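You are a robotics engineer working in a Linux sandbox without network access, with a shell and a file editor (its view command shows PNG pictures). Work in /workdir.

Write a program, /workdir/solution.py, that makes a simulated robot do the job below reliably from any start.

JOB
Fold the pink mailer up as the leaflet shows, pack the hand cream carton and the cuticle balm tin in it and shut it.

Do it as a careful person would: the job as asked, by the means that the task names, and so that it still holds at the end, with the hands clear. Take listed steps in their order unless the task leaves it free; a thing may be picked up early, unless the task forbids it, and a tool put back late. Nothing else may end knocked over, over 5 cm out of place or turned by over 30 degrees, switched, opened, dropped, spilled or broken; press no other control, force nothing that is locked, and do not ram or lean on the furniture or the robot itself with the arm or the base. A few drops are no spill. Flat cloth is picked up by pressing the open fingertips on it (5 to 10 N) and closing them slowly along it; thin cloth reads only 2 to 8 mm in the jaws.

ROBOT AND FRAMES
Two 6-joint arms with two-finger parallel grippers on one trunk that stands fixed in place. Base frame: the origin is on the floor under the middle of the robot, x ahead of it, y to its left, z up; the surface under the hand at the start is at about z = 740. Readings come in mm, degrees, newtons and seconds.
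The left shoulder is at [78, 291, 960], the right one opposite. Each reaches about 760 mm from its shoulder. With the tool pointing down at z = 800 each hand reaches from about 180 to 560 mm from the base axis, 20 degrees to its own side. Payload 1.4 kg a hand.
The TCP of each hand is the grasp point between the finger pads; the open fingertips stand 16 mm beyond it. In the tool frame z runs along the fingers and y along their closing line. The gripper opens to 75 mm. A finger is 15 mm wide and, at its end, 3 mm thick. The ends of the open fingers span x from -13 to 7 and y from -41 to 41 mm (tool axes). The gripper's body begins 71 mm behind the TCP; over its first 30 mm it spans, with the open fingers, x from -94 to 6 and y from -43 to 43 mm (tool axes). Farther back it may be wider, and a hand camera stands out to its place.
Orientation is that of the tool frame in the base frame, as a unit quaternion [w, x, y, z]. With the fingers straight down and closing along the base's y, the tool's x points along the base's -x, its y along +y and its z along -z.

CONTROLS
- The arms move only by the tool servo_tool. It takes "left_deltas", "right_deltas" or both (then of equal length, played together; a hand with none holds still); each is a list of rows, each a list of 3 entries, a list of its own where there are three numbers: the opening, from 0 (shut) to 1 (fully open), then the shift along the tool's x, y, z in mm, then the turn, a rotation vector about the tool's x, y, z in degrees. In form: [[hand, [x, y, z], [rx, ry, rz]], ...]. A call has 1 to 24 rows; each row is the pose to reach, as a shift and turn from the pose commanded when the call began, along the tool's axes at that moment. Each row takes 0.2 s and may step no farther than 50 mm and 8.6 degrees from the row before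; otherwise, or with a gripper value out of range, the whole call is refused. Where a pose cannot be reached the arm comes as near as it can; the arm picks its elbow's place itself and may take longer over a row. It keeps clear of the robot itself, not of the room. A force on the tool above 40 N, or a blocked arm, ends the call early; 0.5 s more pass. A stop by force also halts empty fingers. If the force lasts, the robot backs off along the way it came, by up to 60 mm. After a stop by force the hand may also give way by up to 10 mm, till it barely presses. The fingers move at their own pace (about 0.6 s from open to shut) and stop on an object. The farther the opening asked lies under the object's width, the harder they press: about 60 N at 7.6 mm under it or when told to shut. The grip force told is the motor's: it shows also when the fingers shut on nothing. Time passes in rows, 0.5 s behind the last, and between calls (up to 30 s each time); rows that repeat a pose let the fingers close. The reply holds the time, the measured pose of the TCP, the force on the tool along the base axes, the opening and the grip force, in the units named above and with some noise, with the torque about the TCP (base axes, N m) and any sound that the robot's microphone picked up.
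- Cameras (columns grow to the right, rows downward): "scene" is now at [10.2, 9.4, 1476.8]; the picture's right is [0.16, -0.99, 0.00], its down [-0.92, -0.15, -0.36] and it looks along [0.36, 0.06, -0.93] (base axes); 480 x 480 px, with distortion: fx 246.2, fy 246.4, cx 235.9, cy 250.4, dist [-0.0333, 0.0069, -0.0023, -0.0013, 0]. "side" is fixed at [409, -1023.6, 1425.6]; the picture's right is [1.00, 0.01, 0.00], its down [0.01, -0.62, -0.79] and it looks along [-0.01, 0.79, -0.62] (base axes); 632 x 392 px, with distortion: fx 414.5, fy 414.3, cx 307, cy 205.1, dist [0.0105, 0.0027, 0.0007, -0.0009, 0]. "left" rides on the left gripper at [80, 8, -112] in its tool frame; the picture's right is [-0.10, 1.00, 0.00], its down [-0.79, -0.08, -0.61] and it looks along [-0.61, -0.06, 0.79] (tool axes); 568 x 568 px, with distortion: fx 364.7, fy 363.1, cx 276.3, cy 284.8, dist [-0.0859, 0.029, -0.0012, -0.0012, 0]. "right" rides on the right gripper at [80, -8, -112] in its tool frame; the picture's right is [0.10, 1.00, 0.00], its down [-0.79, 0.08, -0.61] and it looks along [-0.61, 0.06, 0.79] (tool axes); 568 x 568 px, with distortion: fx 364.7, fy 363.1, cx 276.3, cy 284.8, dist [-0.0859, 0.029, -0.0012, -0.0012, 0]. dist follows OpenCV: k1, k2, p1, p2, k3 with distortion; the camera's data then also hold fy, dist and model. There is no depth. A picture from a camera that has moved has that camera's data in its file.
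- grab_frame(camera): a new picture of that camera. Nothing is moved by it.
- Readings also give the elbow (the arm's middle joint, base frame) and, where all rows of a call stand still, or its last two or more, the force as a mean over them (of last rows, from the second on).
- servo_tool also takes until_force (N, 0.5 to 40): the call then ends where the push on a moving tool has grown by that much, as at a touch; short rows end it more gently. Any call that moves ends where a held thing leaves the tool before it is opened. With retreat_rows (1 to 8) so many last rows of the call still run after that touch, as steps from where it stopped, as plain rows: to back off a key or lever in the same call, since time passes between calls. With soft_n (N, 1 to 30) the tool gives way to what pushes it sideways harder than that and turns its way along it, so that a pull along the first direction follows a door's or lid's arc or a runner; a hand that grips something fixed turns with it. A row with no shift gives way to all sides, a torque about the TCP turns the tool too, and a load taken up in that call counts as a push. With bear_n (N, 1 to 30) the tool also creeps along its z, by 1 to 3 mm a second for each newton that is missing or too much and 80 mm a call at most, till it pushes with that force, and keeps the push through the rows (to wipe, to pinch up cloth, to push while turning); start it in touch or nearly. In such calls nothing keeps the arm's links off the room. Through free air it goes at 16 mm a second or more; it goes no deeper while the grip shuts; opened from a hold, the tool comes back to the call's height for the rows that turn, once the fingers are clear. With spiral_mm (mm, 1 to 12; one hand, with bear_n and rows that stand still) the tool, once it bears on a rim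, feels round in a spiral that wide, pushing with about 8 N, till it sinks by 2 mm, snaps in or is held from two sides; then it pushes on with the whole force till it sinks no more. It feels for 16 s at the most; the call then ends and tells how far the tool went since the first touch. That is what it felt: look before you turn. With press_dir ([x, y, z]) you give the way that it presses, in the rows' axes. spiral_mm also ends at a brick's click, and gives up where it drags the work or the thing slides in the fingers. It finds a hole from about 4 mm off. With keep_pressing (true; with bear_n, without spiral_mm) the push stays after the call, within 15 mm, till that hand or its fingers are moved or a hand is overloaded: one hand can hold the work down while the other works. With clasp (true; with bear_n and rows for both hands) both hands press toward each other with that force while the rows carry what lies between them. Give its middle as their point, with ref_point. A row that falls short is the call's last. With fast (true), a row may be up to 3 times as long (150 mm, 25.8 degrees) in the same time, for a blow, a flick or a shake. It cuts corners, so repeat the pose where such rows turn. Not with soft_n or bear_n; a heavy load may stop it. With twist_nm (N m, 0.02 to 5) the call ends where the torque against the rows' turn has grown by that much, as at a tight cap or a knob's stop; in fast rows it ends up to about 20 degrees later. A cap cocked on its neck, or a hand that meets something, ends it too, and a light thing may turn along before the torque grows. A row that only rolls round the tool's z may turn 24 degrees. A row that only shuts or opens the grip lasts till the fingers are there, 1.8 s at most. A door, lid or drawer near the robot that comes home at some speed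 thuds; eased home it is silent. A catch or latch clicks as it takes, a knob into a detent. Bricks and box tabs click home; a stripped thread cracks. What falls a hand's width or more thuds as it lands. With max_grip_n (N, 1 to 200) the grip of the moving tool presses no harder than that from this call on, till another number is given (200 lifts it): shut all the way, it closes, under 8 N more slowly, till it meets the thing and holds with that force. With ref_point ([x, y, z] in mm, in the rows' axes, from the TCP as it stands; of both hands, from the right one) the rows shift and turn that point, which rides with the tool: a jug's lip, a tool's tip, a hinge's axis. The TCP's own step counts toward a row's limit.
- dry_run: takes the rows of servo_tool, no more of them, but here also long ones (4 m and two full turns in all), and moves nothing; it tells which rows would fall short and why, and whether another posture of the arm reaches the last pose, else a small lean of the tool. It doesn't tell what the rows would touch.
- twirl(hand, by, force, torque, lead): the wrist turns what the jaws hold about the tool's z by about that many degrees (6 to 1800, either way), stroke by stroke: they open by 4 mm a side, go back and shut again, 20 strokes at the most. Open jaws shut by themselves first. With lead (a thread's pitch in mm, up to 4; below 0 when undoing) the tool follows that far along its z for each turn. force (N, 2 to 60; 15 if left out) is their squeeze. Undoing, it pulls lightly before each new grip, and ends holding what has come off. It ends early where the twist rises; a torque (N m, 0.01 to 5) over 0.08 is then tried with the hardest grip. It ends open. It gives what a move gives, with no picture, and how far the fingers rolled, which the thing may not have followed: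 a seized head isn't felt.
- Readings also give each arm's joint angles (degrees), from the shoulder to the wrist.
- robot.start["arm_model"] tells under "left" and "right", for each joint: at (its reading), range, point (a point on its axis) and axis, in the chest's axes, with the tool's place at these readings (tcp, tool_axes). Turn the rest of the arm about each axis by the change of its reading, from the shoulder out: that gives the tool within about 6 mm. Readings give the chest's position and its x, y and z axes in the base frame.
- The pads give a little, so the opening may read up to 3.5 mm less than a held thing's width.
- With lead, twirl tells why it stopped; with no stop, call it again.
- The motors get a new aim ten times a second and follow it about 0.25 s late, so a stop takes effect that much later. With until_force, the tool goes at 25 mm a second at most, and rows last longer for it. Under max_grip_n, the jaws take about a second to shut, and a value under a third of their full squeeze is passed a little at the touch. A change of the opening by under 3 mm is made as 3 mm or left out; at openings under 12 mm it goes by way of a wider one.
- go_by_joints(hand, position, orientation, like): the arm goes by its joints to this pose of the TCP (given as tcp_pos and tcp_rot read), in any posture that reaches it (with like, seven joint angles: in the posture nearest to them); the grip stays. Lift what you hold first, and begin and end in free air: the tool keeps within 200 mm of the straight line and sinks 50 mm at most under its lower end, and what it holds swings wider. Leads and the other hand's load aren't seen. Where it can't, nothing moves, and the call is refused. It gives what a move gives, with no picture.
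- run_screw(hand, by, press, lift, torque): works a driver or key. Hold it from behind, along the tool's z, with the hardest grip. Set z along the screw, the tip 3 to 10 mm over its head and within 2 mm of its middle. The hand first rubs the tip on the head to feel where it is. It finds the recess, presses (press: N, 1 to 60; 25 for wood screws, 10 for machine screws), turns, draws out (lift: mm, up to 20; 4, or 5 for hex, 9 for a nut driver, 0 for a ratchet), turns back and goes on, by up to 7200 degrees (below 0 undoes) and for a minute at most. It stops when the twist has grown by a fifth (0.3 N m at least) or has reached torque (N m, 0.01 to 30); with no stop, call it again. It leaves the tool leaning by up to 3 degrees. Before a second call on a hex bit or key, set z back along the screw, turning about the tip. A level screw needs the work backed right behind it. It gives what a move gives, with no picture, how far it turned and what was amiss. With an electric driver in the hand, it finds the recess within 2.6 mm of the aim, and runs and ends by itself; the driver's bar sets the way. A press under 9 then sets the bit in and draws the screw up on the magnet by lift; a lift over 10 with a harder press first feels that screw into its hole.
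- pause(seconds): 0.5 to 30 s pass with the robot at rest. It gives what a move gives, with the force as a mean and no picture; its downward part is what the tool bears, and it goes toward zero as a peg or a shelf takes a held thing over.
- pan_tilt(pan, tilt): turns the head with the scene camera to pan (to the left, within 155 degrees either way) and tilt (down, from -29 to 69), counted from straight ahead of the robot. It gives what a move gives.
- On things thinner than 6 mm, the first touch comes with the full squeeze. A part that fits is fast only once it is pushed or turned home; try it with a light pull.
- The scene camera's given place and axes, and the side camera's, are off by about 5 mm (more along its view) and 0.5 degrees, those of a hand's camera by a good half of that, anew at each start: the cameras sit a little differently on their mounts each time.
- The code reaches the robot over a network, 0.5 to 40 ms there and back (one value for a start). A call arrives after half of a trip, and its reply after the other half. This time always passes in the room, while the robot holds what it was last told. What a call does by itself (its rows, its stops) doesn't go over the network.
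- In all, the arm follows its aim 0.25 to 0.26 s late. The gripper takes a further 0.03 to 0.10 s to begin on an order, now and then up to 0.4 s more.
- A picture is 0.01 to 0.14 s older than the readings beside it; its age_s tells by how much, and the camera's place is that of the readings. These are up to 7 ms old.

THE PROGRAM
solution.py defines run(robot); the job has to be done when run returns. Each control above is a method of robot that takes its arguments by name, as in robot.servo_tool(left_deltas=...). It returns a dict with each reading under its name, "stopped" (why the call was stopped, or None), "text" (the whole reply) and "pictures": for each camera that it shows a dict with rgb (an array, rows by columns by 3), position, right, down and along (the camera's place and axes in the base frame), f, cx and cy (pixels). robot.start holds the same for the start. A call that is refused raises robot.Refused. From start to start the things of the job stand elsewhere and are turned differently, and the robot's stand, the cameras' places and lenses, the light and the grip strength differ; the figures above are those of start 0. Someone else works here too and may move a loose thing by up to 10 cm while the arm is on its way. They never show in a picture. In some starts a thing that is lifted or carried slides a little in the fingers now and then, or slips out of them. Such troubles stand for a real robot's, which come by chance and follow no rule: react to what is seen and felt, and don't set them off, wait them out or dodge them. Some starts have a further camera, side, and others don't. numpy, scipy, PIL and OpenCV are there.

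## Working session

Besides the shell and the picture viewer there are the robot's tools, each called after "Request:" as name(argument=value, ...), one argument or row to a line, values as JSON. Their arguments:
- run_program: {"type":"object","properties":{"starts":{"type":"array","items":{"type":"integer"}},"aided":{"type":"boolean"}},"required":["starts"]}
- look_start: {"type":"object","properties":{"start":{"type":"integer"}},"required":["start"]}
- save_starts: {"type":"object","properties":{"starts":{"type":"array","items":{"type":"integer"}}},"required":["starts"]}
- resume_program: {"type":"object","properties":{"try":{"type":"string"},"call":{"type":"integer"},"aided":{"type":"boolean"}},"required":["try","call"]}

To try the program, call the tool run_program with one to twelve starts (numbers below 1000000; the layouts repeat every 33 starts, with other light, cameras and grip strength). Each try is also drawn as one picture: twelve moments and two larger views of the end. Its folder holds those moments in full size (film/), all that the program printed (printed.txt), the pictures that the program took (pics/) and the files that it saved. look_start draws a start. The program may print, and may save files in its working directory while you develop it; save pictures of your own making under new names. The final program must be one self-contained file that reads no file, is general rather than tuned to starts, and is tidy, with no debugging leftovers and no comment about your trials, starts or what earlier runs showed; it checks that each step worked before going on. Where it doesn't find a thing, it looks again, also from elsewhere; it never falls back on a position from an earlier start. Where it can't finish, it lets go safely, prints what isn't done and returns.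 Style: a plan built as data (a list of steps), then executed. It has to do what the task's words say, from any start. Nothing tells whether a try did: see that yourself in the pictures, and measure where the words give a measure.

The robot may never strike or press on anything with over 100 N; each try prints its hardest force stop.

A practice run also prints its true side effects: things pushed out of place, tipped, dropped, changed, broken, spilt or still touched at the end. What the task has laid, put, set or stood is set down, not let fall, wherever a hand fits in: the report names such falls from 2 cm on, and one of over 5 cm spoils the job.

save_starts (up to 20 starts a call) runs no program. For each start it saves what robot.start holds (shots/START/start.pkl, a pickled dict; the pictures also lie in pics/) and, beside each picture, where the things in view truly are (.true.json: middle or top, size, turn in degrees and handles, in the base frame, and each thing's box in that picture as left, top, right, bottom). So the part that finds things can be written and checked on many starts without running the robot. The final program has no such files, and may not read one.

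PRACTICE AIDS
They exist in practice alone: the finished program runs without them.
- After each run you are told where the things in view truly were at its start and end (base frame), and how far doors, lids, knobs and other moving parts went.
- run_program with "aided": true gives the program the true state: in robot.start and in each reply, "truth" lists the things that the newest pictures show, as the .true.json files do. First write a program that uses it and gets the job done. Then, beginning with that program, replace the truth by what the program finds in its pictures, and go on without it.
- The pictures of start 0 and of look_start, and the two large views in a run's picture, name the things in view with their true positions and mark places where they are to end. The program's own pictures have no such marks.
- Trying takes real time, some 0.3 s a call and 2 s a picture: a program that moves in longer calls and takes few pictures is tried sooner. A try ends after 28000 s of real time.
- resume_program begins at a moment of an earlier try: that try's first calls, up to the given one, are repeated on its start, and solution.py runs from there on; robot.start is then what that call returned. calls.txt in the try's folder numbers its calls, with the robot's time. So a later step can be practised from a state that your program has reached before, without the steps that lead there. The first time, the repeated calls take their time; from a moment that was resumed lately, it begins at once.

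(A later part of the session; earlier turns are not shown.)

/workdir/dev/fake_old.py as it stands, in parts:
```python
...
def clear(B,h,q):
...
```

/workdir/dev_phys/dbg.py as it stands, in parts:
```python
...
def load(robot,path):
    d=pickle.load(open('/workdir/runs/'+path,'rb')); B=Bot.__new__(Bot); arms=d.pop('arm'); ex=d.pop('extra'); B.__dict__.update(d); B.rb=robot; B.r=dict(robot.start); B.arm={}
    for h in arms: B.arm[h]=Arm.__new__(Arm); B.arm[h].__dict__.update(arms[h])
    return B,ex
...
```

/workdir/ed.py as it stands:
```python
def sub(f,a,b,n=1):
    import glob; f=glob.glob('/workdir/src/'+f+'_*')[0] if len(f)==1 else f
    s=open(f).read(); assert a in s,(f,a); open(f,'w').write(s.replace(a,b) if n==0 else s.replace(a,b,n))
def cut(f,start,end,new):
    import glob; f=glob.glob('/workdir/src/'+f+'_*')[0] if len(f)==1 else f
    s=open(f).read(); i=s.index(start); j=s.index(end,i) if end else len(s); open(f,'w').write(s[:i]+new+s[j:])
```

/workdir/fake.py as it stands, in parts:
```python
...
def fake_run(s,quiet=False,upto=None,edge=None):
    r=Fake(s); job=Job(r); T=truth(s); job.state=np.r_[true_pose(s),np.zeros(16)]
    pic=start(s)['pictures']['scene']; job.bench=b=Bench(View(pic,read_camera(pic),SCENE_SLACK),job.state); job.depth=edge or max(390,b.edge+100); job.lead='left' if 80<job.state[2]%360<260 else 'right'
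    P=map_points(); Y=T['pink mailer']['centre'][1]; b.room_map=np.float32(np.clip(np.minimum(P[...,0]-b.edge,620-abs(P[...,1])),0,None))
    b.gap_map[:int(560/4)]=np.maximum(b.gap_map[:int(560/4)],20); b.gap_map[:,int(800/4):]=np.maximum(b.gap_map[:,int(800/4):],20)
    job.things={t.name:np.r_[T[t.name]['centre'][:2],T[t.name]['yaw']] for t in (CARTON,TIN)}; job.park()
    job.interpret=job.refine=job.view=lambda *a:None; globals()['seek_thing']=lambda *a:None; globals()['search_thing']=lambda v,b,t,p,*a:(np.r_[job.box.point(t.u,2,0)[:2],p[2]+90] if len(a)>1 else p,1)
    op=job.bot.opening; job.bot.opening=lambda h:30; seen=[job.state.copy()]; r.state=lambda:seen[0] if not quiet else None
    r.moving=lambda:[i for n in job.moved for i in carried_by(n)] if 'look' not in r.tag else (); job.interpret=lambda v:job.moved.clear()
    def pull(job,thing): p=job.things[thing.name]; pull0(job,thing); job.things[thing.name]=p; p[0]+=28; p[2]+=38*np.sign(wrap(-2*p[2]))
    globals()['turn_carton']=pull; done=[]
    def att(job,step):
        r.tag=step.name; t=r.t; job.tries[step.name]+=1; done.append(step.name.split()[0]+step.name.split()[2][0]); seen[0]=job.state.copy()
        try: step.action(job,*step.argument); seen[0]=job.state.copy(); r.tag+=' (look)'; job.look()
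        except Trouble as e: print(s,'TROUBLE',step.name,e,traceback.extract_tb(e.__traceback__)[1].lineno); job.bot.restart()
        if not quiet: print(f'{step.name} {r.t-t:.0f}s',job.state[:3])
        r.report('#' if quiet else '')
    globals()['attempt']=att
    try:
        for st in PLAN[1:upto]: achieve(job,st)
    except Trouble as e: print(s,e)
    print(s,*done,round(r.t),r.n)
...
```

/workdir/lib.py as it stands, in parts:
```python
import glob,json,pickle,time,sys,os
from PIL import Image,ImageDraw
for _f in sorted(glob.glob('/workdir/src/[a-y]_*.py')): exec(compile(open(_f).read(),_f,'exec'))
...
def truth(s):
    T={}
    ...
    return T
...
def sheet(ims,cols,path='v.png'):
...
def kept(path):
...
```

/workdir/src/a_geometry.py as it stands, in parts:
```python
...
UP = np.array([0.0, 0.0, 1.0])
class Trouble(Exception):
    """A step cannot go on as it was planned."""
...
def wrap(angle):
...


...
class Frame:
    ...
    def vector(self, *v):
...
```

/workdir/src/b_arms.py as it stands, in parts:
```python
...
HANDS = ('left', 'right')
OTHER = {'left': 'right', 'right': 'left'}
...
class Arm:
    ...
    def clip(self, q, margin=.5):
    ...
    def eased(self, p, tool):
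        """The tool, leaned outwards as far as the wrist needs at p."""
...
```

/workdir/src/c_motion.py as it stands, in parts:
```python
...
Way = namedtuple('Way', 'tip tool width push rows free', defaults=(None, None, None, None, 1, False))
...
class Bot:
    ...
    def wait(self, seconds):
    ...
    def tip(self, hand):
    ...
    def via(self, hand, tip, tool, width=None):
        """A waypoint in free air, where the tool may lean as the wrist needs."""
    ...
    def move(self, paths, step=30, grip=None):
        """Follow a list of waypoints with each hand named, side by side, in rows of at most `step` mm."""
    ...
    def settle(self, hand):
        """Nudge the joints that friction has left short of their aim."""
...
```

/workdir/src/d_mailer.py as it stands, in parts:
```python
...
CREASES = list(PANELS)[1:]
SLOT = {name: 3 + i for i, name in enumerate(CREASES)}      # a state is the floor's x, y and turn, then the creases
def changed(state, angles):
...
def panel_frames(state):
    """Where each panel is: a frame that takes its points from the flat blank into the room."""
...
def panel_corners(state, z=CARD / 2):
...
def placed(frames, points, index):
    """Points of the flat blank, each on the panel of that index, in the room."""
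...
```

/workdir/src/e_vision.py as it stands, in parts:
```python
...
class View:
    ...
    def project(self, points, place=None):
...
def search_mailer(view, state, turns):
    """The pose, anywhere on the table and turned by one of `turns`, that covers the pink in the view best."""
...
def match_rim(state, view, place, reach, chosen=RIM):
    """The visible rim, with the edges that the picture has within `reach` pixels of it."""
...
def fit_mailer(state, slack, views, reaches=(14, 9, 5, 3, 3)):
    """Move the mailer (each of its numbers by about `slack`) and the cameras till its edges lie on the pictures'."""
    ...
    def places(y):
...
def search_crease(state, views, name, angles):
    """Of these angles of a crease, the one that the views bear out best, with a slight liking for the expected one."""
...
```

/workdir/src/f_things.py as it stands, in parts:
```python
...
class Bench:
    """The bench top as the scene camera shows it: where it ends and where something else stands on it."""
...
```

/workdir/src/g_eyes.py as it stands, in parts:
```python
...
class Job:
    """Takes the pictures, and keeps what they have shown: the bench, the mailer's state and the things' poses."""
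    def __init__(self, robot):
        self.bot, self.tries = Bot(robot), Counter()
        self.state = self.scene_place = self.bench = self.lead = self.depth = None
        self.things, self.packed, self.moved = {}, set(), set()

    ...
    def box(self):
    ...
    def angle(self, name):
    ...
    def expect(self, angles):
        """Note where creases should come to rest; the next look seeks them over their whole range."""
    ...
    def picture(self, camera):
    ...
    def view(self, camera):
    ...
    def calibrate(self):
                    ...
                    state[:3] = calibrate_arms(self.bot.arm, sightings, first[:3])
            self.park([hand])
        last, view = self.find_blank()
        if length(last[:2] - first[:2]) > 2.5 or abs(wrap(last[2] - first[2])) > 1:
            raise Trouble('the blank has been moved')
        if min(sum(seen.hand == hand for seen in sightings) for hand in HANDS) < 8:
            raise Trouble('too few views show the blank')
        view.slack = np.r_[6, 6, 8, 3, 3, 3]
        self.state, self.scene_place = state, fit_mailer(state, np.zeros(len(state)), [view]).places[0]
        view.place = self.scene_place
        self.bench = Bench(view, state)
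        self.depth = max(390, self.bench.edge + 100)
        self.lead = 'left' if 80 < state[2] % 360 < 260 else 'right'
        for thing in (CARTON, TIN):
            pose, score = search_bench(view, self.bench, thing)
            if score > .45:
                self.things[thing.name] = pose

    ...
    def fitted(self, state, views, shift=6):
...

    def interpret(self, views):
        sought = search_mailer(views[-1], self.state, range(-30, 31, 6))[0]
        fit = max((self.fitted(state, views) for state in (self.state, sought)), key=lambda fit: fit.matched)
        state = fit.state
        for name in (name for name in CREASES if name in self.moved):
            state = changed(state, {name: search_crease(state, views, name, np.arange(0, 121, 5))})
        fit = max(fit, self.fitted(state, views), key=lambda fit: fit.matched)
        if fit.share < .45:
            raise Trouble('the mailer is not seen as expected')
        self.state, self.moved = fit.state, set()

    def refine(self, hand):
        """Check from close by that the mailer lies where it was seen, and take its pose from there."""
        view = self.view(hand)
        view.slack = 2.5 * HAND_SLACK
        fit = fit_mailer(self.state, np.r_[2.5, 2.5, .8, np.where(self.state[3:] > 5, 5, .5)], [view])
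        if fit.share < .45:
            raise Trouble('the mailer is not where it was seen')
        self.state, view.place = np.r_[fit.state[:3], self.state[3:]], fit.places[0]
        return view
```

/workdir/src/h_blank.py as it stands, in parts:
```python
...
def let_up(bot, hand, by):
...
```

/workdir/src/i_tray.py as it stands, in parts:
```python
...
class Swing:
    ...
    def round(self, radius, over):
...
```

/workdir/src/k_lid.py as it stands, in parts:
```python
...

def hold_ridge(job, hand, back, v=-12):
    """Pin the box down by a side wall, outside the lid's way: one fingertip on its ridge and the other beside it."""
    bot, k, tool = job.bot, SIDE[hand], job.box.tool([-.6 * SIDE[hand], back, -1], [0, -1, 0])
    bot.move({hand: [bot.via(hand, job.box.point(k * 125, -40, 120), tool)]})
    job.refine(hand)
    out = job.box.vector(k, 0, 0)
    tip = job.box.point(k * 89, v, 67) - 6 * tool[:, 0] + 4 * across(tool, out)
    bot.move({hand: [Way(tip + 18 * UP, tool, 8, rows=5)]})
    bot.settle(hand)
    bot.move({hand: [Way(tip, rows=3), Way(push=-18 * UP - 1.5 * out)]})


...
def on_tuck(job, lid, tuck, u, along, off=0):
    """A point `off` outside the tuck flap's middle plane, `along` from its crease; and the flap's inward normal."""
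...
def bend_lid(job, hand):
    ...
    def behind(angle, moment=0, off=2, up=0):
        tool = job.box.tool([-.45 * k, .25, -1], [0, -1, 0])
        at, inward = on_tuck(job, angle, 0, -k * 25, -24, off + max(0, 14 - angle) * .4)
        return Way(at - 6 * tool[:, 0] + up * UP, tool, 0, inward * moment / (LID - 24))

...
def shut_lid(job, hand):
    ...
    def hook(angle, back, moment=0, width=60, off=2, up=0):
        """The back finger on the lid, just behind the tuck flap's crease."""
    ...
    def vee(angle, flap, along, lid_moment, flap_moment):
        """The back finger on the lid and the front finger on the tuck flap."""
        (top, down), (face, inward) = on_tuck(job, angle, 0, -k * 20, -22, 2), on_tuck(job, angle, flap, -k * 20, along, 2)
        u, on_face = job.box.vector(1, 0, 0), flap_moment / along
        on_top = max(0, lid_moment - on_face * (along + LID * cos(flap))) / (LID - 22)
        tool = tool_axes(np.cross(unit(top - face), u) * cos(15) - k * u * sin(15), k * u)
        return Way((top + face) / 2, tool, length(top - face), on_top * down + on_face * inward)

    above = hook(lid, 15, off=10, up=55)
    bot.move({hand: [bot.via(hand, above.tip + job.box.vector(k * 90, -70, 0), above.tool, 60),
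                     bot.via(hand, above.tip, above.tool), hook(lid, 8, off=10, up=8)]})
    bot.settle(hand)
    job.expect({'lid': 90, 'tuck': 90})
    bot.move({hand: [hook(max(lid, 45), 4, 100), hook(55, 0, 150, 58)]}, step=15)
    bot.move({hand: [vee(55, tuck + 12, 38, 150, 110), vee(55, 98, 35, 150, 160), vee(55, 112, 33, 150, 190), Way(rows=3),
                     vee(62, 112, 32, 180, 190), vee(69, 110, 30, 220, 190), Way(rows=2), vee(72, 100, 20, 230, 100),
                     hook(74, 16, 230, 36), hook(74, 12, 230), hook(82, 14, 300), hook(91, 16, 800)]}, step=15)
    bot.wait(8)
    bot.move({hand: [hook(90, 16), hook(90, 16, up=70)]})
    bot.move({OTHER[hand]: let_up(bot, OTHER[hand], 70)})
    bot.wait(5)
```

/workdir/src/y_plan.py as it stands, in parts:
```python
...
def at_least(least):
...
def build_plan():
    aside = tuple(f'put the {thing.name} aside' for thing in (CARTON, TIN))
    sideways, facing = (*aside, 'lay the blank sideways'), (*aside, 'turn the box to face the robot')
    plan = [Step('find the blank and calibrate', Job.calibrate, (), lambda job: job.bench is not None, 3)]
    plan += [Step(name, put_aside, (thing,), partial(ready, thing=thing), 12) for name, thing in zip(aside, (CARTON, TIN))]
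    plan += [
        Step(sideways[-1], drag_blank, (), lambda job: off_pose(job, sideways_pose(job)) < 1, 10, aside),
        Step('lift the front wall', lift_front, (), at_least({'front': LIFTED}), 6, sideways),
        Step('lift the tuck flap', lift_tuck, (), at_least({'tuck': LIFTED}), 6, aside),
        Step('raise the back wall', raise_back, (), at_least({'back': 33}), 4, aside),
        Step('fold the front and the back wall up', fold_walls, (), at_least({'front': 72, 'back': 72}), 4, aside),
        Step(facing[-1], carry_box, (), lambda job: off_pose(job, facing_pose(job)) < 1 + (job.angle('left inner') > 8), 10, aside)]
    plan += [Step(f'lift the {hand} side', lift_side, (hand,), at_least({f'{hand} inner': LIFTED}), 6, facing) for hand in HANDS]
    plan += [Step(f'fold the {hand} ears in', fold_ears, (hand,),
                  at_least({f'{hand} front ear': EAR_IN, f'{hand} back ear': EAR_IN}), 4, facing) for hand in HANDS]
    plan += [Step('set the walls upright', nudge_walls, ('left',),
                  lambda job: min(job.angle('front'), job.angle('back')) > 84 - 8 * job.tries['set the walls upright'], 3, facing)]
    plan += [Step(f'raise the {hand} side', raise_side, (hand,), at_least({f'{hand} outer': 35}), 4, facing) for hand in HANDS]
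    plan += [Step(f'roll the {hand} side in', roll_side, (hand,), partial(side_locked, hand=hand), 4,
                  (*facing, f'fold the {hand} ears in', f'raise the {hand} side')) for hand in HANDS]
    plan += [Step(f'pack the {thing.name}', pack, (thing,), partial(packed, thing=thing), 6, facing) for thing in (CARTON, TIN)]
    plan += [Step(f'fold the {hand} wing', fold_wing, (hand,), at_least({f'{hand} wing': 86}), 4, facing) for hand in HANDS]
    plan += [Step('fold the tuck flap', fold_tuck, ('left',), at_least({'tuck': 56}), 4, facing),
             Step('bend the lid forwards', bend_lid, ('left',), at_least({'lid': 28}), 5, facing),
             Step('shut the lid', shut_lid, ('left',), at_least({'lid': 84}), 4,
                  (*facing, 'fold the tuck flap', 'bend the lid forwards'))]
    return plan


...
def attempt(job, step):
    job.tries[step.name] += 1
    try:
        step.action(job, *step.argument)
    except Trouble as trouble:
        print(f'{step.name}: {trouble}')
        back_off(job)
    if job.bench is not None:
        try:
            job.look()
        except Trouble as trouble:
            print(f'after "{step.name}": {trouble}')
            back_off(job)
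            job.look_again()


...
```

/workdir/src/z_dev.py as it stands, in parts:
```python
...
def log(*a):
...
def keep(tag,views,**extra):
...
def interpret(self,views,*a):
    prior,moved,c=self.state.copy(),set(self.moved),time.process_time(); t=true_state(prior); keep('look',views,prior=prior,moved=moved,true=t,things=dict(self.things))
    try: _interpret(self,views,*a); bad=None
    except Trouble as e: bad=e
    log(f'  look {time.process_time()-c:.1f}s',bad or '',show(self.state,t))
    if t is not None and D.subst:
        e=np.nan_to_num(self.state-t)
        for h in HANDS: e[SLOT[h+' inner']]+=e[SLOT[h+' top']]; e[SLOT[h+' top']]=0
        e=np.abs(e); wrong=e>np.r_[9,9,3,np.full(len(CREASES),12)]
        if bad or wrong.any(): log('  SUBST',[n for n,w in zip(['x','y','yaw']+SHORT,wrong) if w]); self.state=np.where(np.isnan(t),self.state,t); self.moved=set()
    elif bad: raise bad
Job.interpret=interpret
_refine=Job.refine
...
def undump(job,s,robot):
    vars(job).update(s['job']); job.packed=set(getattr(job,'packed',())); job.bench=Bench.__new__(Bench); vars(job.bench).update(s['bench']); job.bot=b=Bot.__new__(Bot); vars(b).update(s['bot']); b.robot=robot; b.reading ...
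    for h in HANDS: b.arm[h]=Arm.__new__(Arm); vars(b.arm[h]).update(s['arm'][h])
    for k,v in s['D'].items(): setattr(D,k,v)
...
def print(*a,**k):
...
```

View /workdir/runs/079_start28/film.png

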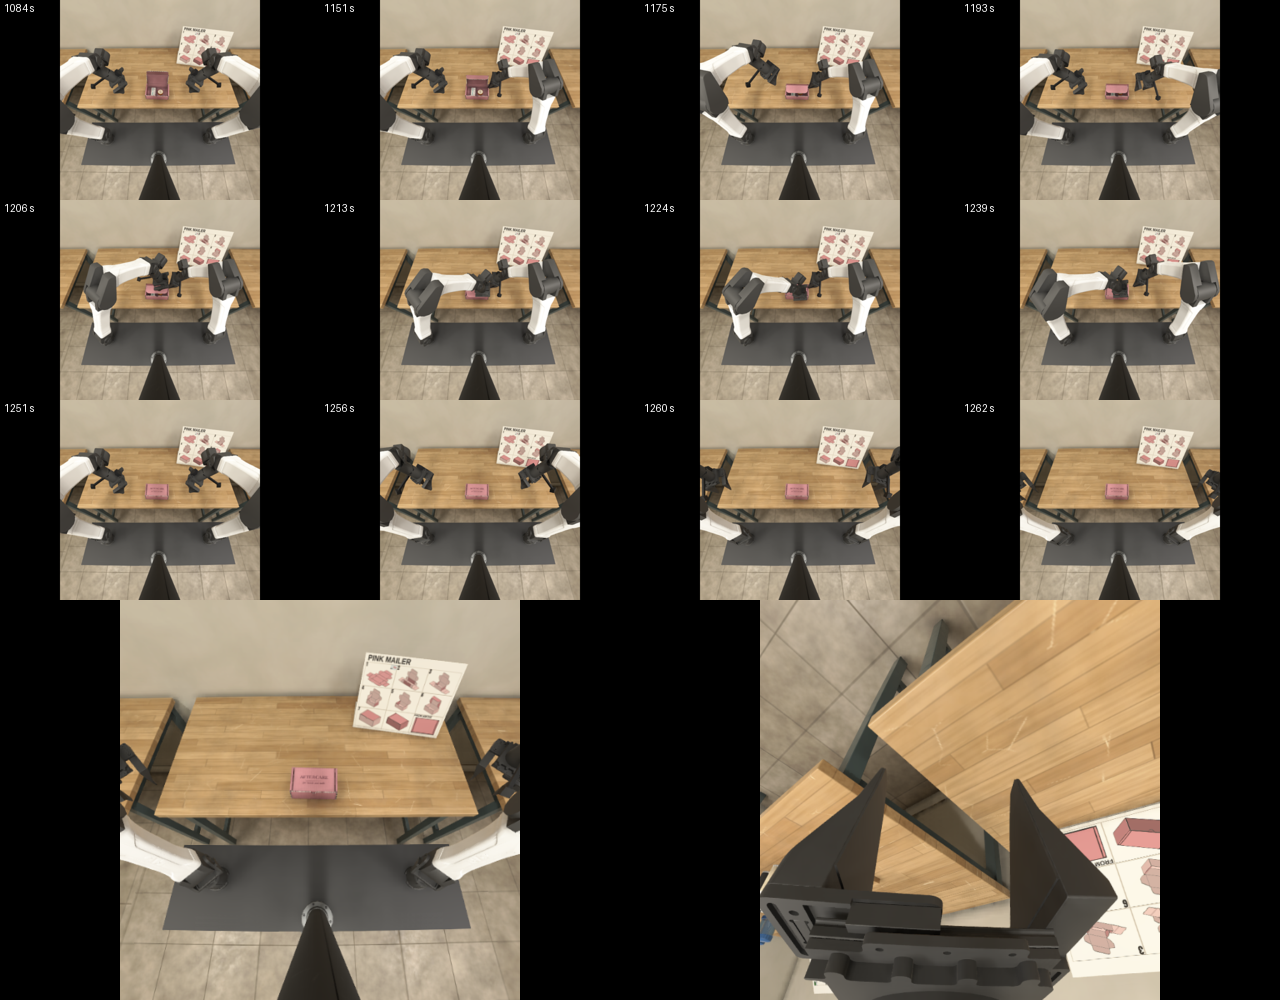

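```bash
cd /workdir; cat > t6.py <<'EOF'
# t6.py k-file [true|prior|fit] [zoom]: overlay of a look
exec(open('lib.py').read())
def overlay(v,state,place,zoom=2,pad=25):
    px=np.vstack([v.project(c,place) for c in panel_corners(state)]); lo=np.clip(px.min(0)-pad,0,None).astype(int); hi=np.minimum(px.max(0)+pad,v.light.shape[::-1]).astype(int)
    z=zoom*300/max(hi-lo); im=cv2.resize(v.picture['rgb'][lo[1]:hi[1],lo[0]:hi[0]],None,fx=z,fy=z,interpolation=cv2.INTER_CUBIC)
    rim=match_rim(state,v,place,3); P=v.project(placed(panel_frames(state),rim.points,rim.index),place) if len(rim.index) else []
    for p,q,w,k in zip(P,rim.pixels,rim.weight,rim.kind):
        c=(128,128,128) if w!=w else (255,0,0) if w==0 else [(0,255,0),(0,255,255),(255,255,0)][k]; cv2.circle(im,tuple(np.int32((p-lo+.5)*z)),1,c,-1)
    return im
def job_of(k):
    j=Job.__new__(Job); j.state=k['prior'].copy(); j.moved=set(k.get('moved',())); j.seen=k.get('seen',k['prior']); return j
if __name__=='__main__':
    k=kept(sys.argv[1]); j=job_of(k); mode=sys.argv[2] if len(sys.argv)>2 else 'fit'
    if mode=='fit': j.interpret(k['views'])
    if mode=='true': j.state=np.where(np.isnan(k['true']),k['prior'],k['true'])
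    f=fit_mailer(j.state,np.r_[.01,np.zeros(18)],k['views']); print(j.state,f.matched,f.share); print(k['true'])
    sheet([overlay(v,j.state,p,float(sys.argv[3]) if len(sys.argv)>3 else 1.8) for v,p in zip(k['views'],f.places)],3)
EOF
ls runs/079_start28/*.pkl; python3 t6.py runs/079_start28/k0900_look.pkl; python3 -c "
import pickle; k=pickle.load(open('runs/079_start28/k0900_look.pkl','rb')); print({n[12:]:(t.get('now'),k['fresh'][n]) for n,t in k['T'].items()})"
```

```text
runs/079_start28/k0682_refine.pkl
runs/079_start28/k0772_look.pkl
runs/079_start28/k0788_refine.pkl
runs/079_start28/k0900_look.pkl
[429.4   4.9 267.1  89.6  91.4  85.8  88.   89.8  89.5  98.9  90.1  90.5  89.2  89.6  89.5  99.9  90.7  68.7 101.8] 570 0.8962264150943396
[430.5   5.4 267.3  89.3  90.9  91.5  88.1   nan   nan  95.6  89.6  88.5  90.8  89.5   nan  94.8  89.7  78.8 100.5]
{'': (None, 898), 'arton': (None, 896), 'inside': (None, 896), ' tin': (None, 896), 'left inner wall': (90.8, 898), 'left wall top': (88.5, 898), 'left lid wing': (95.6, 898), 'left back ear': (89.5, 672), 'lid': (91.5, 898), 'back wall': (90.9, 898), 'left outer wall': (89.6, 898), 'tuck flap': (88.1, 898), 'right lid wing': (94.8, 896), 'left front ear': (89.5, 569), 'right back ear': (89.5, 767), 'front wall': (89.3, 898), 'right outer wall': (89.7, 898), 'right wall top': (78.8, 898), 'right front ear': (89.5, 896), 'right inner wall': (100.5, 898)}
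```

View /workdir/v.png

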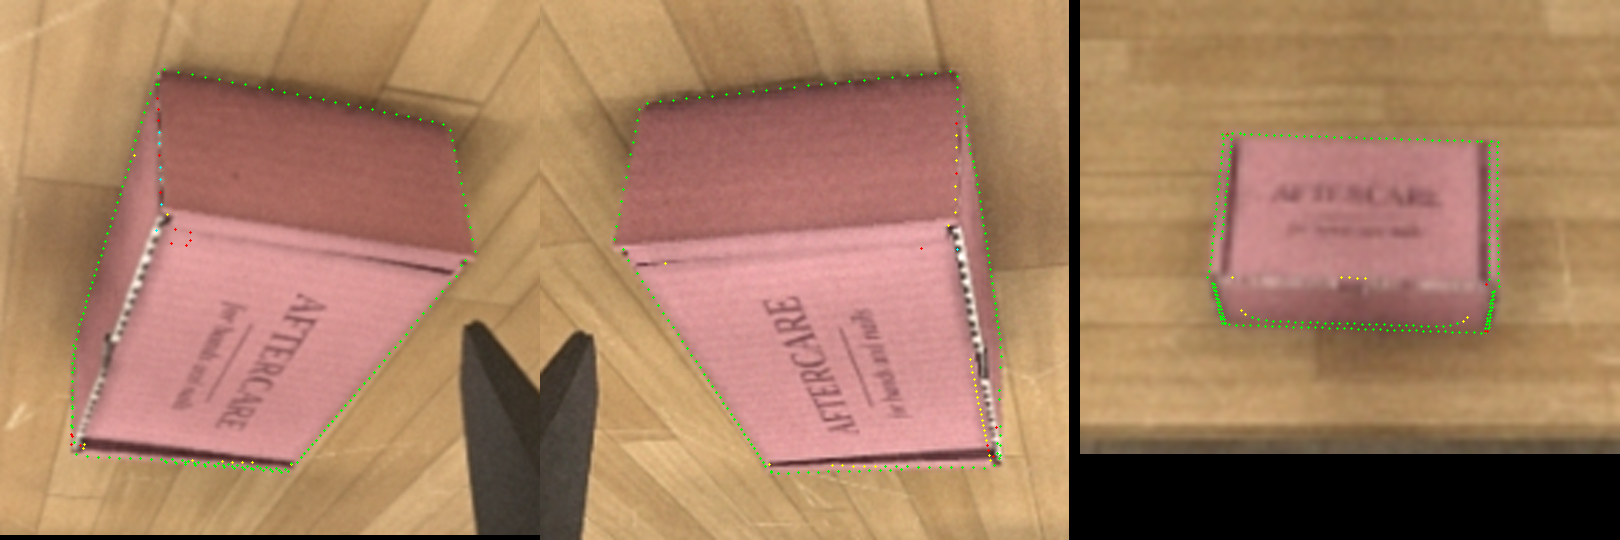

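```bash
cd /workdir; cat > t7.py <<'EOF'
# regression of interpret over kept looks
__name__='m'; exec(open('t6.py').read())
import multiprocessing as mp
def one(f):
    k=kept(f)
    if k.get('true') is None: return
    j=job_of(k); got=[]; fit=j.fitted
    j.fitted=lambda *a,**kw:got.append(fit(*a,**kw)) or got[-1]; c=time.process_time()
    try: j.interpret(k['views']); bad=''
    except Trouble: bad='BAD'
    b=next((g for g in got if g.state is j.state),max(got,key=lambda g:g.matched)); e=np.nan_to_num(b.state-k['true']); e[2]=wrap(e[2])
    for h in HANDS: e[SLOT[h+' inner']]+=e[SLOT[h+' top']]; e[SLOT[h+' top']]=0
    wrong=np.abs(e)>np.r_[6,6,2,np.full(16,9)]
    return f[5:],b.share,bad,[(n,round(x)) for n,x,w in zip(['x','y','yaw']+CREASES,e,wrong) if w],time.process_time()-c
fs=sorted(f for p in sys.argv[1:] for f in glob.glob(f'runs/{p}*/k*_look.pkl')); cv2.setNumThreads(1)
R=[r for r in mp.Pool(2).map(one,fs) if r]
print(len(R),'share pct',np.percentile([r[1] for r in R if not r[2] and not r[3]],[0,2,10,50,90])*100,'time',np.mean([r[4] for r in R]))
for r in R:
    if r[2] or r[3] or r[1]<.65: print(r[0],'%.2f'%r[1],r[2],r[3])
EOF
OMP_NUM_THREADS=1 python3 t7.py 063 06[4-9] 07
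```

```text
Traceback (most recent call last):
  File "/workdir/t7.py", line 16, in <module>
    R=[r for r in mp.Pool(2).map(one,fs) if r]
                  ~~~~~~~~~~~~~~^^^^^^^^
_pickle.PicklingError: Can't pickle <function one at 0x7fbd025977e0>: import of module 'm' failed
```

```bash
cd /workdir; sed -i "s/^import multiprocessing as mp/import multiprocessing as mp; __name__='__main__'/" t7.py; OMP_NUM_THREADS=1 python3 t7.py 063 06[4-9] 07
```

```text
135 share pct [76.5 77.6 81.8 89.2 97.2] time 1.3877598751259252
063_start10/k0416_look.pkl 0.86  [('left front ear', 9)]
063_start10/k0442_look.pkl 0.87  [('left front ear', 13)]
063_start28/k0373_look.pkl 0.85  [('left front ear', 14)]
063_start3/k0375_look.pkl 0.92  [('left front ear', 15)]
063_start3/k0406_look.pkl 0.90  [('left front ear', -13)]
063_start32/k0396_look.pkl 0.85  [('left front ear', 14), ('left back ear', 14)]
063_start32/k0509_look.pkl 0.81  [('left front ear', -15)]
064_start28/k0466_look.pkl 0.77  [('left front ear', 21), ('left back ear', 12)]
066_start28/k0505_look.pkl 0.89  [('left front ear', 13)]
068_start28/k0462_look.pkl 0.88  [('left inner', 13)]
072_start28/k0435_look.pkl 0.91  [('right inner', 12)]
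078_start28/k0765_look.pkl 0.38 BAD [('x', 25), ('lid', 11), ('tuck', -18)]
```

```bash
cd /workdir; cat > p.py <<'EOF'
exec(open('ed.py').read())
cut('g','    def interpret(self, views):','    def refine(','''    def best_fit(self, guess, views):
        sought = search_mailer(views[-1], guess, range(-30, 31, 6))[0]
        fit = max((self.fitted(state, views) for state in (guess, sought)), key=lambda fit: fit.matched)
        state = fit.state
        for name in (name for name in CREASES if name in self.moved):
            state = changed(state, {name: search_crease(state, views, name, np.arange(0, 121, 5))})
        return max(fit, self.fitted(state, views), key=lambda fit: fit.matched)

    def interpret(self, views):
        """Begin from the state that is expected; if that fits badly, from the one seen last, or from halfway."""
        fits = []
        for part in (0, 1, .5):
            if not any(fit.share > .75 for fit in fits):
                fits.append(self.best_fit(self.state + part * (self.seen - self.state), views))
        fit = max(fits, key=lambda fit: fit.matched * fit.share)
        if fit.share < .55:
            raise Trouble('the mailer is not seen as expected')
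        self.state, self.seen, self.moved = fit.state, fit.state.copy(), set()

''')
sub('g',"self.state = self.scene_place = self.bench","self.state = self.seen = self.scene_place = self.bench")
sub('g',"        self.state, self.scene_place = state, fit_mailer(state, np.zeros(len(state)), [view]).places[0]\n        view.place = self.scene_place\n        self.bench = Bench(view, state)\n",
"        view.place = self.scene_place = fit_mailer(state, np.zeros(len(state)), [view]).places[0]\n        self.state, self.seen, self.bench = state, state.copy(), Bench(view, state)\n")
sub('k',"""        tool = job.box.tool([-.45 * k, .25, -1], [0, -1, 0])
        at, inward = on_tuck(job, angle, 0, -k * 25, -24, off + max(0, 14 - angle) * .4)
""","""        at, inward = on_tuck(job, angle, 0, -k * 25, -24, off + max(0, 16 - angle) * .4)
        tool = bot.arm[hand].eased(at + up * UP, job.box.tool([-.5 * k, .25, -1], [0, -1, 0]))
""")
cut('k',"    above = hook(lid, 15",None,'''    above = hook(lid, 15, off=10, up=55)
    bot.move({hand: [bot.via(hand, above.tip + job.box.vector(k * 90, -70, 0), above.tool, 60),
                     bot.via(hand, above.tip, above.tool), hook(lid, 8, off=10, up=8)]})
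    bot.settle(hand)
    job.expect({'lid': 90, 'tuck': 90})
    if lid < TUCKED:
        bot.move({hand: [hook(max(lid, 45), 4, 100), hook(54, 0, 120, 58)]}, step=15)
        bot.move({hand: [vee(53, tuck + 12, 38, 120, 110), vee(53, 98, 35, 120, 160), vee(53, 112, 33, 120, 190),
                         Way(rows=3), vee(62, 112, 32, 170, 190), vee(69, 110, 30, 220, 190), Way(rows=2),
                         vee(72, 100, 20, 230, 100), hook(74, 16, 230, 36), hook(74, 12, 230)]}, step=15)
    bot.move({hand: [hook(max(lid, 82), 14, 300), hook(91, 16, 800)]}, step=15)
    bot.wait(8)
    short = bot.tip(hand)[0][2] - bot.aim[hand][0][2]
    bot.move({hand: [hook(90, 16), hook(90, 16, up=70)]})
    bot.move({OTHER[hand]: let_up(bot, OTHER[hand], 70)})
    bot.wait(5)
    job.lid_home = short < 6


def shut(job):
    """Whether the lid was felt to go home, and is seen to have stayed there."""
    return job.lid_home and job.angle('lid') > 81

''')
sub('k',"\ndef hold_ridge(","\nTUCKED = 70                 # the lid rests farther down than this only with its tuck flap behind the front wall\n\n\ndef hold_ridge(")
sub('g',"        self.things, self.packed, self.moved = {}, set(), set()","        self.things, self.packed, self.moved, self.lid_home = {}, set(), set(), False")
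sub('y',"at_least({'lid': 84}), 4,","shut, 4,")
sub('y',"""    except Trouble as trouble:
        print(f'{step.name}: {trouble}')""","""    except (Trouble, StopIteration, ValueError) as trouble:
        print(f'{step.name}: {trouble!r}')""") if 0 else 0
sub('z',"keep('look',views,prior=prior,","keep('look',views,seen=self.seen.copy(),prior=prior,")
sub('z',"self.state=np.where(np.isnan(t),self.state,t); self.moved=set()","self.state=np.where(np.isnan(t),self.state,t); self.moved=set(); self.seen=self.state.copy()")
sub('z',"    vars(job).update(s['job']);","    vars(job).update(seen=s['job']['state'].copy(),lid_home=False); vars(job).update(s['job']);")
sub('z',"    elif bad: raise bad","    elif bad: raise bad\n    elif t is not None and np.abs(np.nan_to_num(self.state-t)[:2]).max()>6: log('  POSE WRONG')")
sub('fake.py',"job.interpret=lambda v:job.moved.clear()","job.interpret=lambda v:job.moved.clear(); job.seen=job.state")
EOF
python3 p.py; python3 -c "
import sys; sys.argv=['x']; __name__='m'
exec(open('fake.py').read()); fake_run(3,True,None,418); fake_run(0,True)" | tail -5; cat > t5.py <<'EOF'
__name__='m'; exec(open('t6.py').read())
k=kept('runs/078_start28/k0765_look.pkl'); j=job_of(k); j.seen=kept('runs/078_start28/k0667_look.pkl')['true']; j.seen=np.where(np.isnan(j.seen),k['prior'],j.seen); j.interpret(k['views']); print(j.state,k['true'],sep='\n')
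EOF
python3 t5.py; cat src/h_blank.py
```

```text
3 puth putc layb liftf liftf liftt liftt raiseb foldf turnb turnb liftl liftl liftr liftr foldl foldr setw raisel raiser rolll rollr packh packc foldl foldr foldt bendl shutl 981 526
0 TROUBLE put the hand cream carton aside the left hand cannot reach [205. 356. 850.] 187
0 could not put the hand cream carton aside
0 puth puth puth puth puth puth puth puth puth puth puth puth 16 36
[385.6  13.4 274.   90.3  90.7  15.8  57.3  89.7  89.5  97.9  90.5  89.5  89.6  89.3  89.5  98.7  89.4  77.1 100.5]
[386.6  14.  274.3  89.7   nan  15.4  57.1   nan   nan  96.7  89.6  89.2  90.2  89.5   nan  96.4  89.6  88.3  91.1]
# ================================================================================================== the flat blank

DRAG_SPOTS = mirrored([(116, -88), (116, 88), (125, 0), (190, 0), (106, 183)]) + [(0, 255)]


def press(point, tool, force):
    """Waypoints that set the shut fingertips gently on a point and bear down on it."""
    return [Way(point + 27 * UP, tool, 0), Way(point + 6 * UP, rows=2), Way(point, rows=2), Way(push=-force * UP)]


def let_up(bot, hand, by):
    tip, tool = bot.aim[hand]
    return [Way(push=NO_PUSH), Way(tip - tool[:, 2] * by)]


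def rise(bot, hand, by):
    """Waypoints that stop pushing where the fingertips have got to, and lift them."""
    tip = np.r_[bot.tip(hand)[0][:2], bot.aim[hand][0][2]]
    return [Way(tip, push=NO_PUSH), Way(tip + by * UP)]


def across(tool, towards):
    """The fingers' closing line, in the sense that points along `towards`."""
    return tool[:, 1] * np.sign(tool[:, 1] @ towards)


class Crease(Frame):
    """Axes under a crease: along it towards the robot, out into its flap, and up."""

    def __init__(self, box, at, out):
        out = box.vector(*out, 0)
        along = np.cross(out, UP)
        super().__init__(box.point(*at, 0), np.c_[-np.sign(along[0]) * along, out, UP])

    def leaning(self, lean, back):
        """The tool, leaning out over the flap and back towards the robot."""
        return tool_axes(-self.vector(sin(back), sin(lean) * cos(back), cos(lean) * cos(back)), self.axes[:, 0])

    def ray(self, angle):
        return self.vector(0, cos(angle), sin(angle))

    def under(self, angle, radius, push=0, tool=None):
        """The fingertips against the flap's outer face when it stands at that angle."""
        inward = self.ray(angle + 90)
        return Way(self.point(0, 0, CARD / 2) + radius * self.ray(angle) - 4 * inward, tool, 0, push * inward)


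def sideways_pose(job):
    """The blank before the robot with its front wall towards the lead hand, as the long walls are folded."""
    k = SIDE[job.lead]
    return np.array([job.depth, -k * 65, job.state[2] + wrap(90 - 90 * k - job.state[2])])


def off_pose(job, goal):
    error = goal - job.state[:3]
    return max(abs(error[0]) / 22, abs(error[1]) / 35, abs(error[2]) / 7)


def drag_path(now, goal, turning):
    """Frames of the blank as its middle goes straight to its goal, and a little beyond as the fingertips slip."""
    first, last = frame_at(now).point(*MIDDLE), frame_at(goal).point(*MIDDLE)
    turns = [turn(UP, now[2] + (goal[2] - now[2]) * t * turning) for t in np.linspace(0, 1.15, 21)]
    return [Frame(middle - axes @ MIDDLE, axes) for middle, axes in zip(np.linspace(first, first + 1.15 * (last - first), 21), turns)]


def plan_drag(job, goal):
    """The spots for the two fingertips that take the blank farthest along its path, and that part of the path."""
    arms, outline = job.bot.arm, np.c_[RIM[::4, :2], np.zeros(len(RIM[::4]))]
    for turning in (1, .5, 0):
        path = drag_path(job.state[:3], goal, turning)
        gaps = [job.bench.gap(frame.origin + outline @ frame.axes.T).min() for frame in path]
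        if min(gaps) >= min(gaps[0] - 3, 15) or length(path[0].point(*MIDDLE) - path[-1].point(*MIDDLE)) < 25:
            break
    tracks = {spot: np.array([frame.point(*spot, CARD) for frame in path]) for spot in DRAG_SPOTS}
    usable, wrists, plans = {}, {}, []
    for (spot, track), hand in product(tracks.items(), HANDS):
        tools = np.array([arms[hand].radial(p) for p in track])
        usable[spot, hand] = (job.bench.room(track) > 15) & [230 < arms[hand].reach(p) < 570 and p[0] > 235
                                                             and clear_of_plate(p, tool, 8) for p, tool in zip(track, tools)]
        wrists[spot, hand] = track + tools @ WRIST
    for left, right in product(DRAG_SPOTS, repeat=2):
        fine = (usable[left, 'left'] & usable[right, 'right'] & (tracks[left][:, 1] - tracks[right][:, 1] > 120)
                & (np.linalg.norm(wrists[left, 'left'] - wrists[right, 'right'], axis=1) > 175))
        count = int(np.cumprod(fine).sum())
        if count > 2 and length(np.subtract(left, right)) > 200:
            strain = max(abs(arms[hand].reach(p) - 350) for hand, spot in zip(HANDS, (left, right))
                         for p in tracks[spot][:count])
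            plans.append((count - strain / 150, left, right, count))
    if not plans:
        raise Trouble('the hands cannot take the blank along')
    _, left, right, count = max(plans)
    return {'left': tracks[left][:count], 'right': tracks[right][:count]}, path[count - 1]


def drag_blank(job, force=7):
    """Slide and turn the blank under two fingertips."""
    bot = job.bot
    tracks, end = plan_drag(job, sideways_pose(job))
    bot.move({hand: [bot.via(hand, track[0] + 70 * UP, bot.arm[hand].radial(track[0]))] for hand, track in tracks.items()})
    job.refine(min(HANDS, key=lambda hand: bot.arm[hand].reach(tracks[hand][0])))
    paths = {hand: press(track[0], bot.arm[hand].radial(track[0]), force) for hand, track in tracks.items()}
    for hand, track in tracks.items():
        track = track[np.linspace(0, len(track) - 1, 2 + len(track) // 3).round().astype(int)]
        pushes = [force * (.6 * step / (length(step) + 2) - UP) for step in np.diff(track, axis=0)]
        paths[hand] += [Way(push=pushes[0])] + [Way(p, bot.arm[hand].radial(p), push=push)
                                                for p, push in zip(track[1:], pushes)]
    bot.move(paths, step=15)
    moved = np.r_[end.origin[:2] - job.state[:2], wrap(bearing(end.axes[:, 0]) - job.state[2])]
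    job.state[:3] += moved / 1.15
    bot.move({hand: rise(bot, hand, 50) for hand in HANDS})


def lift_flap(job, hand, name, at, span, back=0, roll=41):
    """Raise a flat flap: one finger stands behind its crease, the other grips its edge, and the hand rolls."""
    bot, out = job.bot, PANELS[name].outward
    crease = Crease(job.box, at, out)
    tool = crease.leaning(2, back)
    bot.move({hand: [bot.via(hand, crease.point(0, 30, 120), tool, 75), Way(crease.point(0, 30, 50), tool)]})
    job.refine(hand)
    crease = Crease(job.box, at, out)

    def way(behind, z, angle, gap, width, push=None, rows=1):
        tool = crease.leaning(-angle, max(back, (angle - 8) * .3))
        return Way(crease.point(0, -behind, z) + across(tool, crease.ray(0)) * gap / 2, tool, width, push, rows)

    def rolled(angle, width, push=None, rows=1):
        return way(7, 3, angle, span + 7 * cos(angle), width, push, rows)

    wide = min(75, span + 12.5)
    bot.move({hand: [way(9, 7, -2, wide, wide)]})
    bot.settle(hand)
    bot.move({hand: [way(9, 2, -2, wide, wide), Way(push=-14 * UP)]})
    first = job.angle(name)
    job.expect({name: first + 15})
    bot.move({hand: [way(8, 2, -2, span + 8, 0, rows=3), way(7, 2, -2, span + 7, 0, -20 * UP, 2)]
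              + [rolled(angle, 0) for angle in (10, .6 * roll, roll)] + [Way(rows=8)] * int(first > 7)}, step=18, grip=18)
    bot.move({hand: [rolled(roll, 75, rows=3), Way(push=NO_PUSH), way(-3, 50, roll / 2, span + 7, 75),
                     Way(crease.point(0, 50, 120), crease.leaning(2, max(back, 8)))]})


def lift_front(job):
    lift_flap(job, job.lead, 'front', (-35 * SIDE[job.lead], -WALL), 62.5)


def lift_tuck(job):
    lift_flap(job, OTHER[job.lead], 'tuck', (-20 * SIDE[job.lead], TUCK), 56)


def raise_back(job, top=76):
    """Pinch the tuck flap and swing the lid up by it, pulling it straight so that only the back wall's crease gives."""
    bot, lead, hand = job.bot, job.lead, OTHER[job.lead]
    first, flap = job.angle('back'), job.angle('tuck')
    back = Crease(job.box, (0, WALL), (0, 1))
    tool = back.leaning(-42, 8)

    def pinch(angle, tuck, width, force=0, out=0, rows=1):
        frame = panel_frames(changed(job.state, {'back': angle, 'lid': job.angle('lid') + 8 * force, 'tuck': tuck}))['tuck']
        tip = frame.point(-25 * SIDE[lead], TUCK + 36, CARD / 2 + max(0, width / 2 - 9)) + out * back.ray(angle)
        return Way(tip, back.leaning(90 - max(36, angle + tuck), 20), width,
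                   force * (2 * back.ray(angle) + 1.5 * back.ray(angle + 90)), rows)

    start = pinch(first, flap, 38, out=50)
    bot.move({lead: [bot.via(lead, back.point(0, -75, 100), tool)], hand: [bot.via(hand, start.tip + 70 * UP, start.tool)]})
    job.refine(lead)
    back = Crease(job.box, (0, WALL), (0, 1))
    bot.move({lead: press(back.point(10, -35, CARD), tool, 14), hand: [pinch(first, flap, 38, out=45)]})
    bot.settle(hand)
    bot.move({hand: [pinch(first, flap, 38, rows=4), pinch(first, max(flap, 34), 0, rows=5)]}, grip=25)
    job.expect({'back': 42})
    bot.move({hand: [pinch(angle, 30 - angle / 5, 0, 1) for angle in np.linspace(first + 6, top, 8)]}, step=25)
    bot.wait(7)
    bot.move({hand: [pinch(angle, 30 - angle / 5, 0, .3) for angle in np.linspace(top, 48, 3)]
              + [pinch(44, 25, 36, rows=3), pinch(44, 25, 36, out=45)]}, step=25)
    bot.move({lead: let_up(bot, lead, 70)})


def fold_walls(job, over=144):
    """Fold the front and the back wall well past upright and hold them there, as the card springs back."""
    bot, lead, other = job.bot, job.lead, OTHER[job.lead]
    front = Crease(job.box, (0, -WALL), (0, -1))
    tool, high = front.leaning(-10, 10), np.vstack(panel_corners(job.state))[:, 2].max() - TABLE + 40
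    bot.move({lead: [bot.via(lead, front.point(0, 150, 120), front.leaning(35, 5))],
              other: [bot.via(other, front.point(25, -270, high), tool), bot.via(other, front.point(0, -85, high), tool)]})
    job.refine(lead)
    front, back = Crease(job.box, (0, -WALL), (0, -1)), Crease(job.box, (0, WALL), (0, 1))
    first = job.angle('front') - 10
    start = front.under(first, 48, tool=front.leaning(52, 5))
    bot.move({lead: [start._replace(tip=start.tip + 45 * front.ray(0))], other: press(front.point(-5, -80, CARD), tool, 12)})
    bot.settle(lead)
    job.expect({'front': 83})
    bot.move({lead: [start] + [front.under(a, 48 - max(0, a - 90) / 9, 3 + a / 60, front.leaning(50 + a / 8, 5))
                               for a in np.linspace(first + 15, over, 7)] + [Way(push=-10 * UP)]}, step=20)
    first = job.angle('back') - 12
    start = back.under(first, 46, tool=back.leaning(58, 3))
    bot.move({other: let_up(bot, other, 40) + [bot.via(other, front.point(0, -85, high), tool),
                                               bot.via(other, back.point(0, 190, high), back.leaning(30, 3)),
                                               Way(back.point(0, 190, 60), start.tool), Way(back.point(0, 110, 30))]})
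    job.expect({'back': 80})
    bot.move({other: [start] + [back.under(a, 46, 2 + a / 30, back.leaning(58 - max(0, a - 60) / 6, 5))
                                for a in np.linspace(first + 15, over, 6)] + [back.under(over, 46, 10)]}, step=20)
    bot.wait(9)
    bot.move({hand: [crease.under(a, 46) for a in np.linspace(130, 62, 4)] + [Way(crease.point(0, 110, 70))]
              for hand, crease in ((lead, front), (other, back))}, step=20)
```

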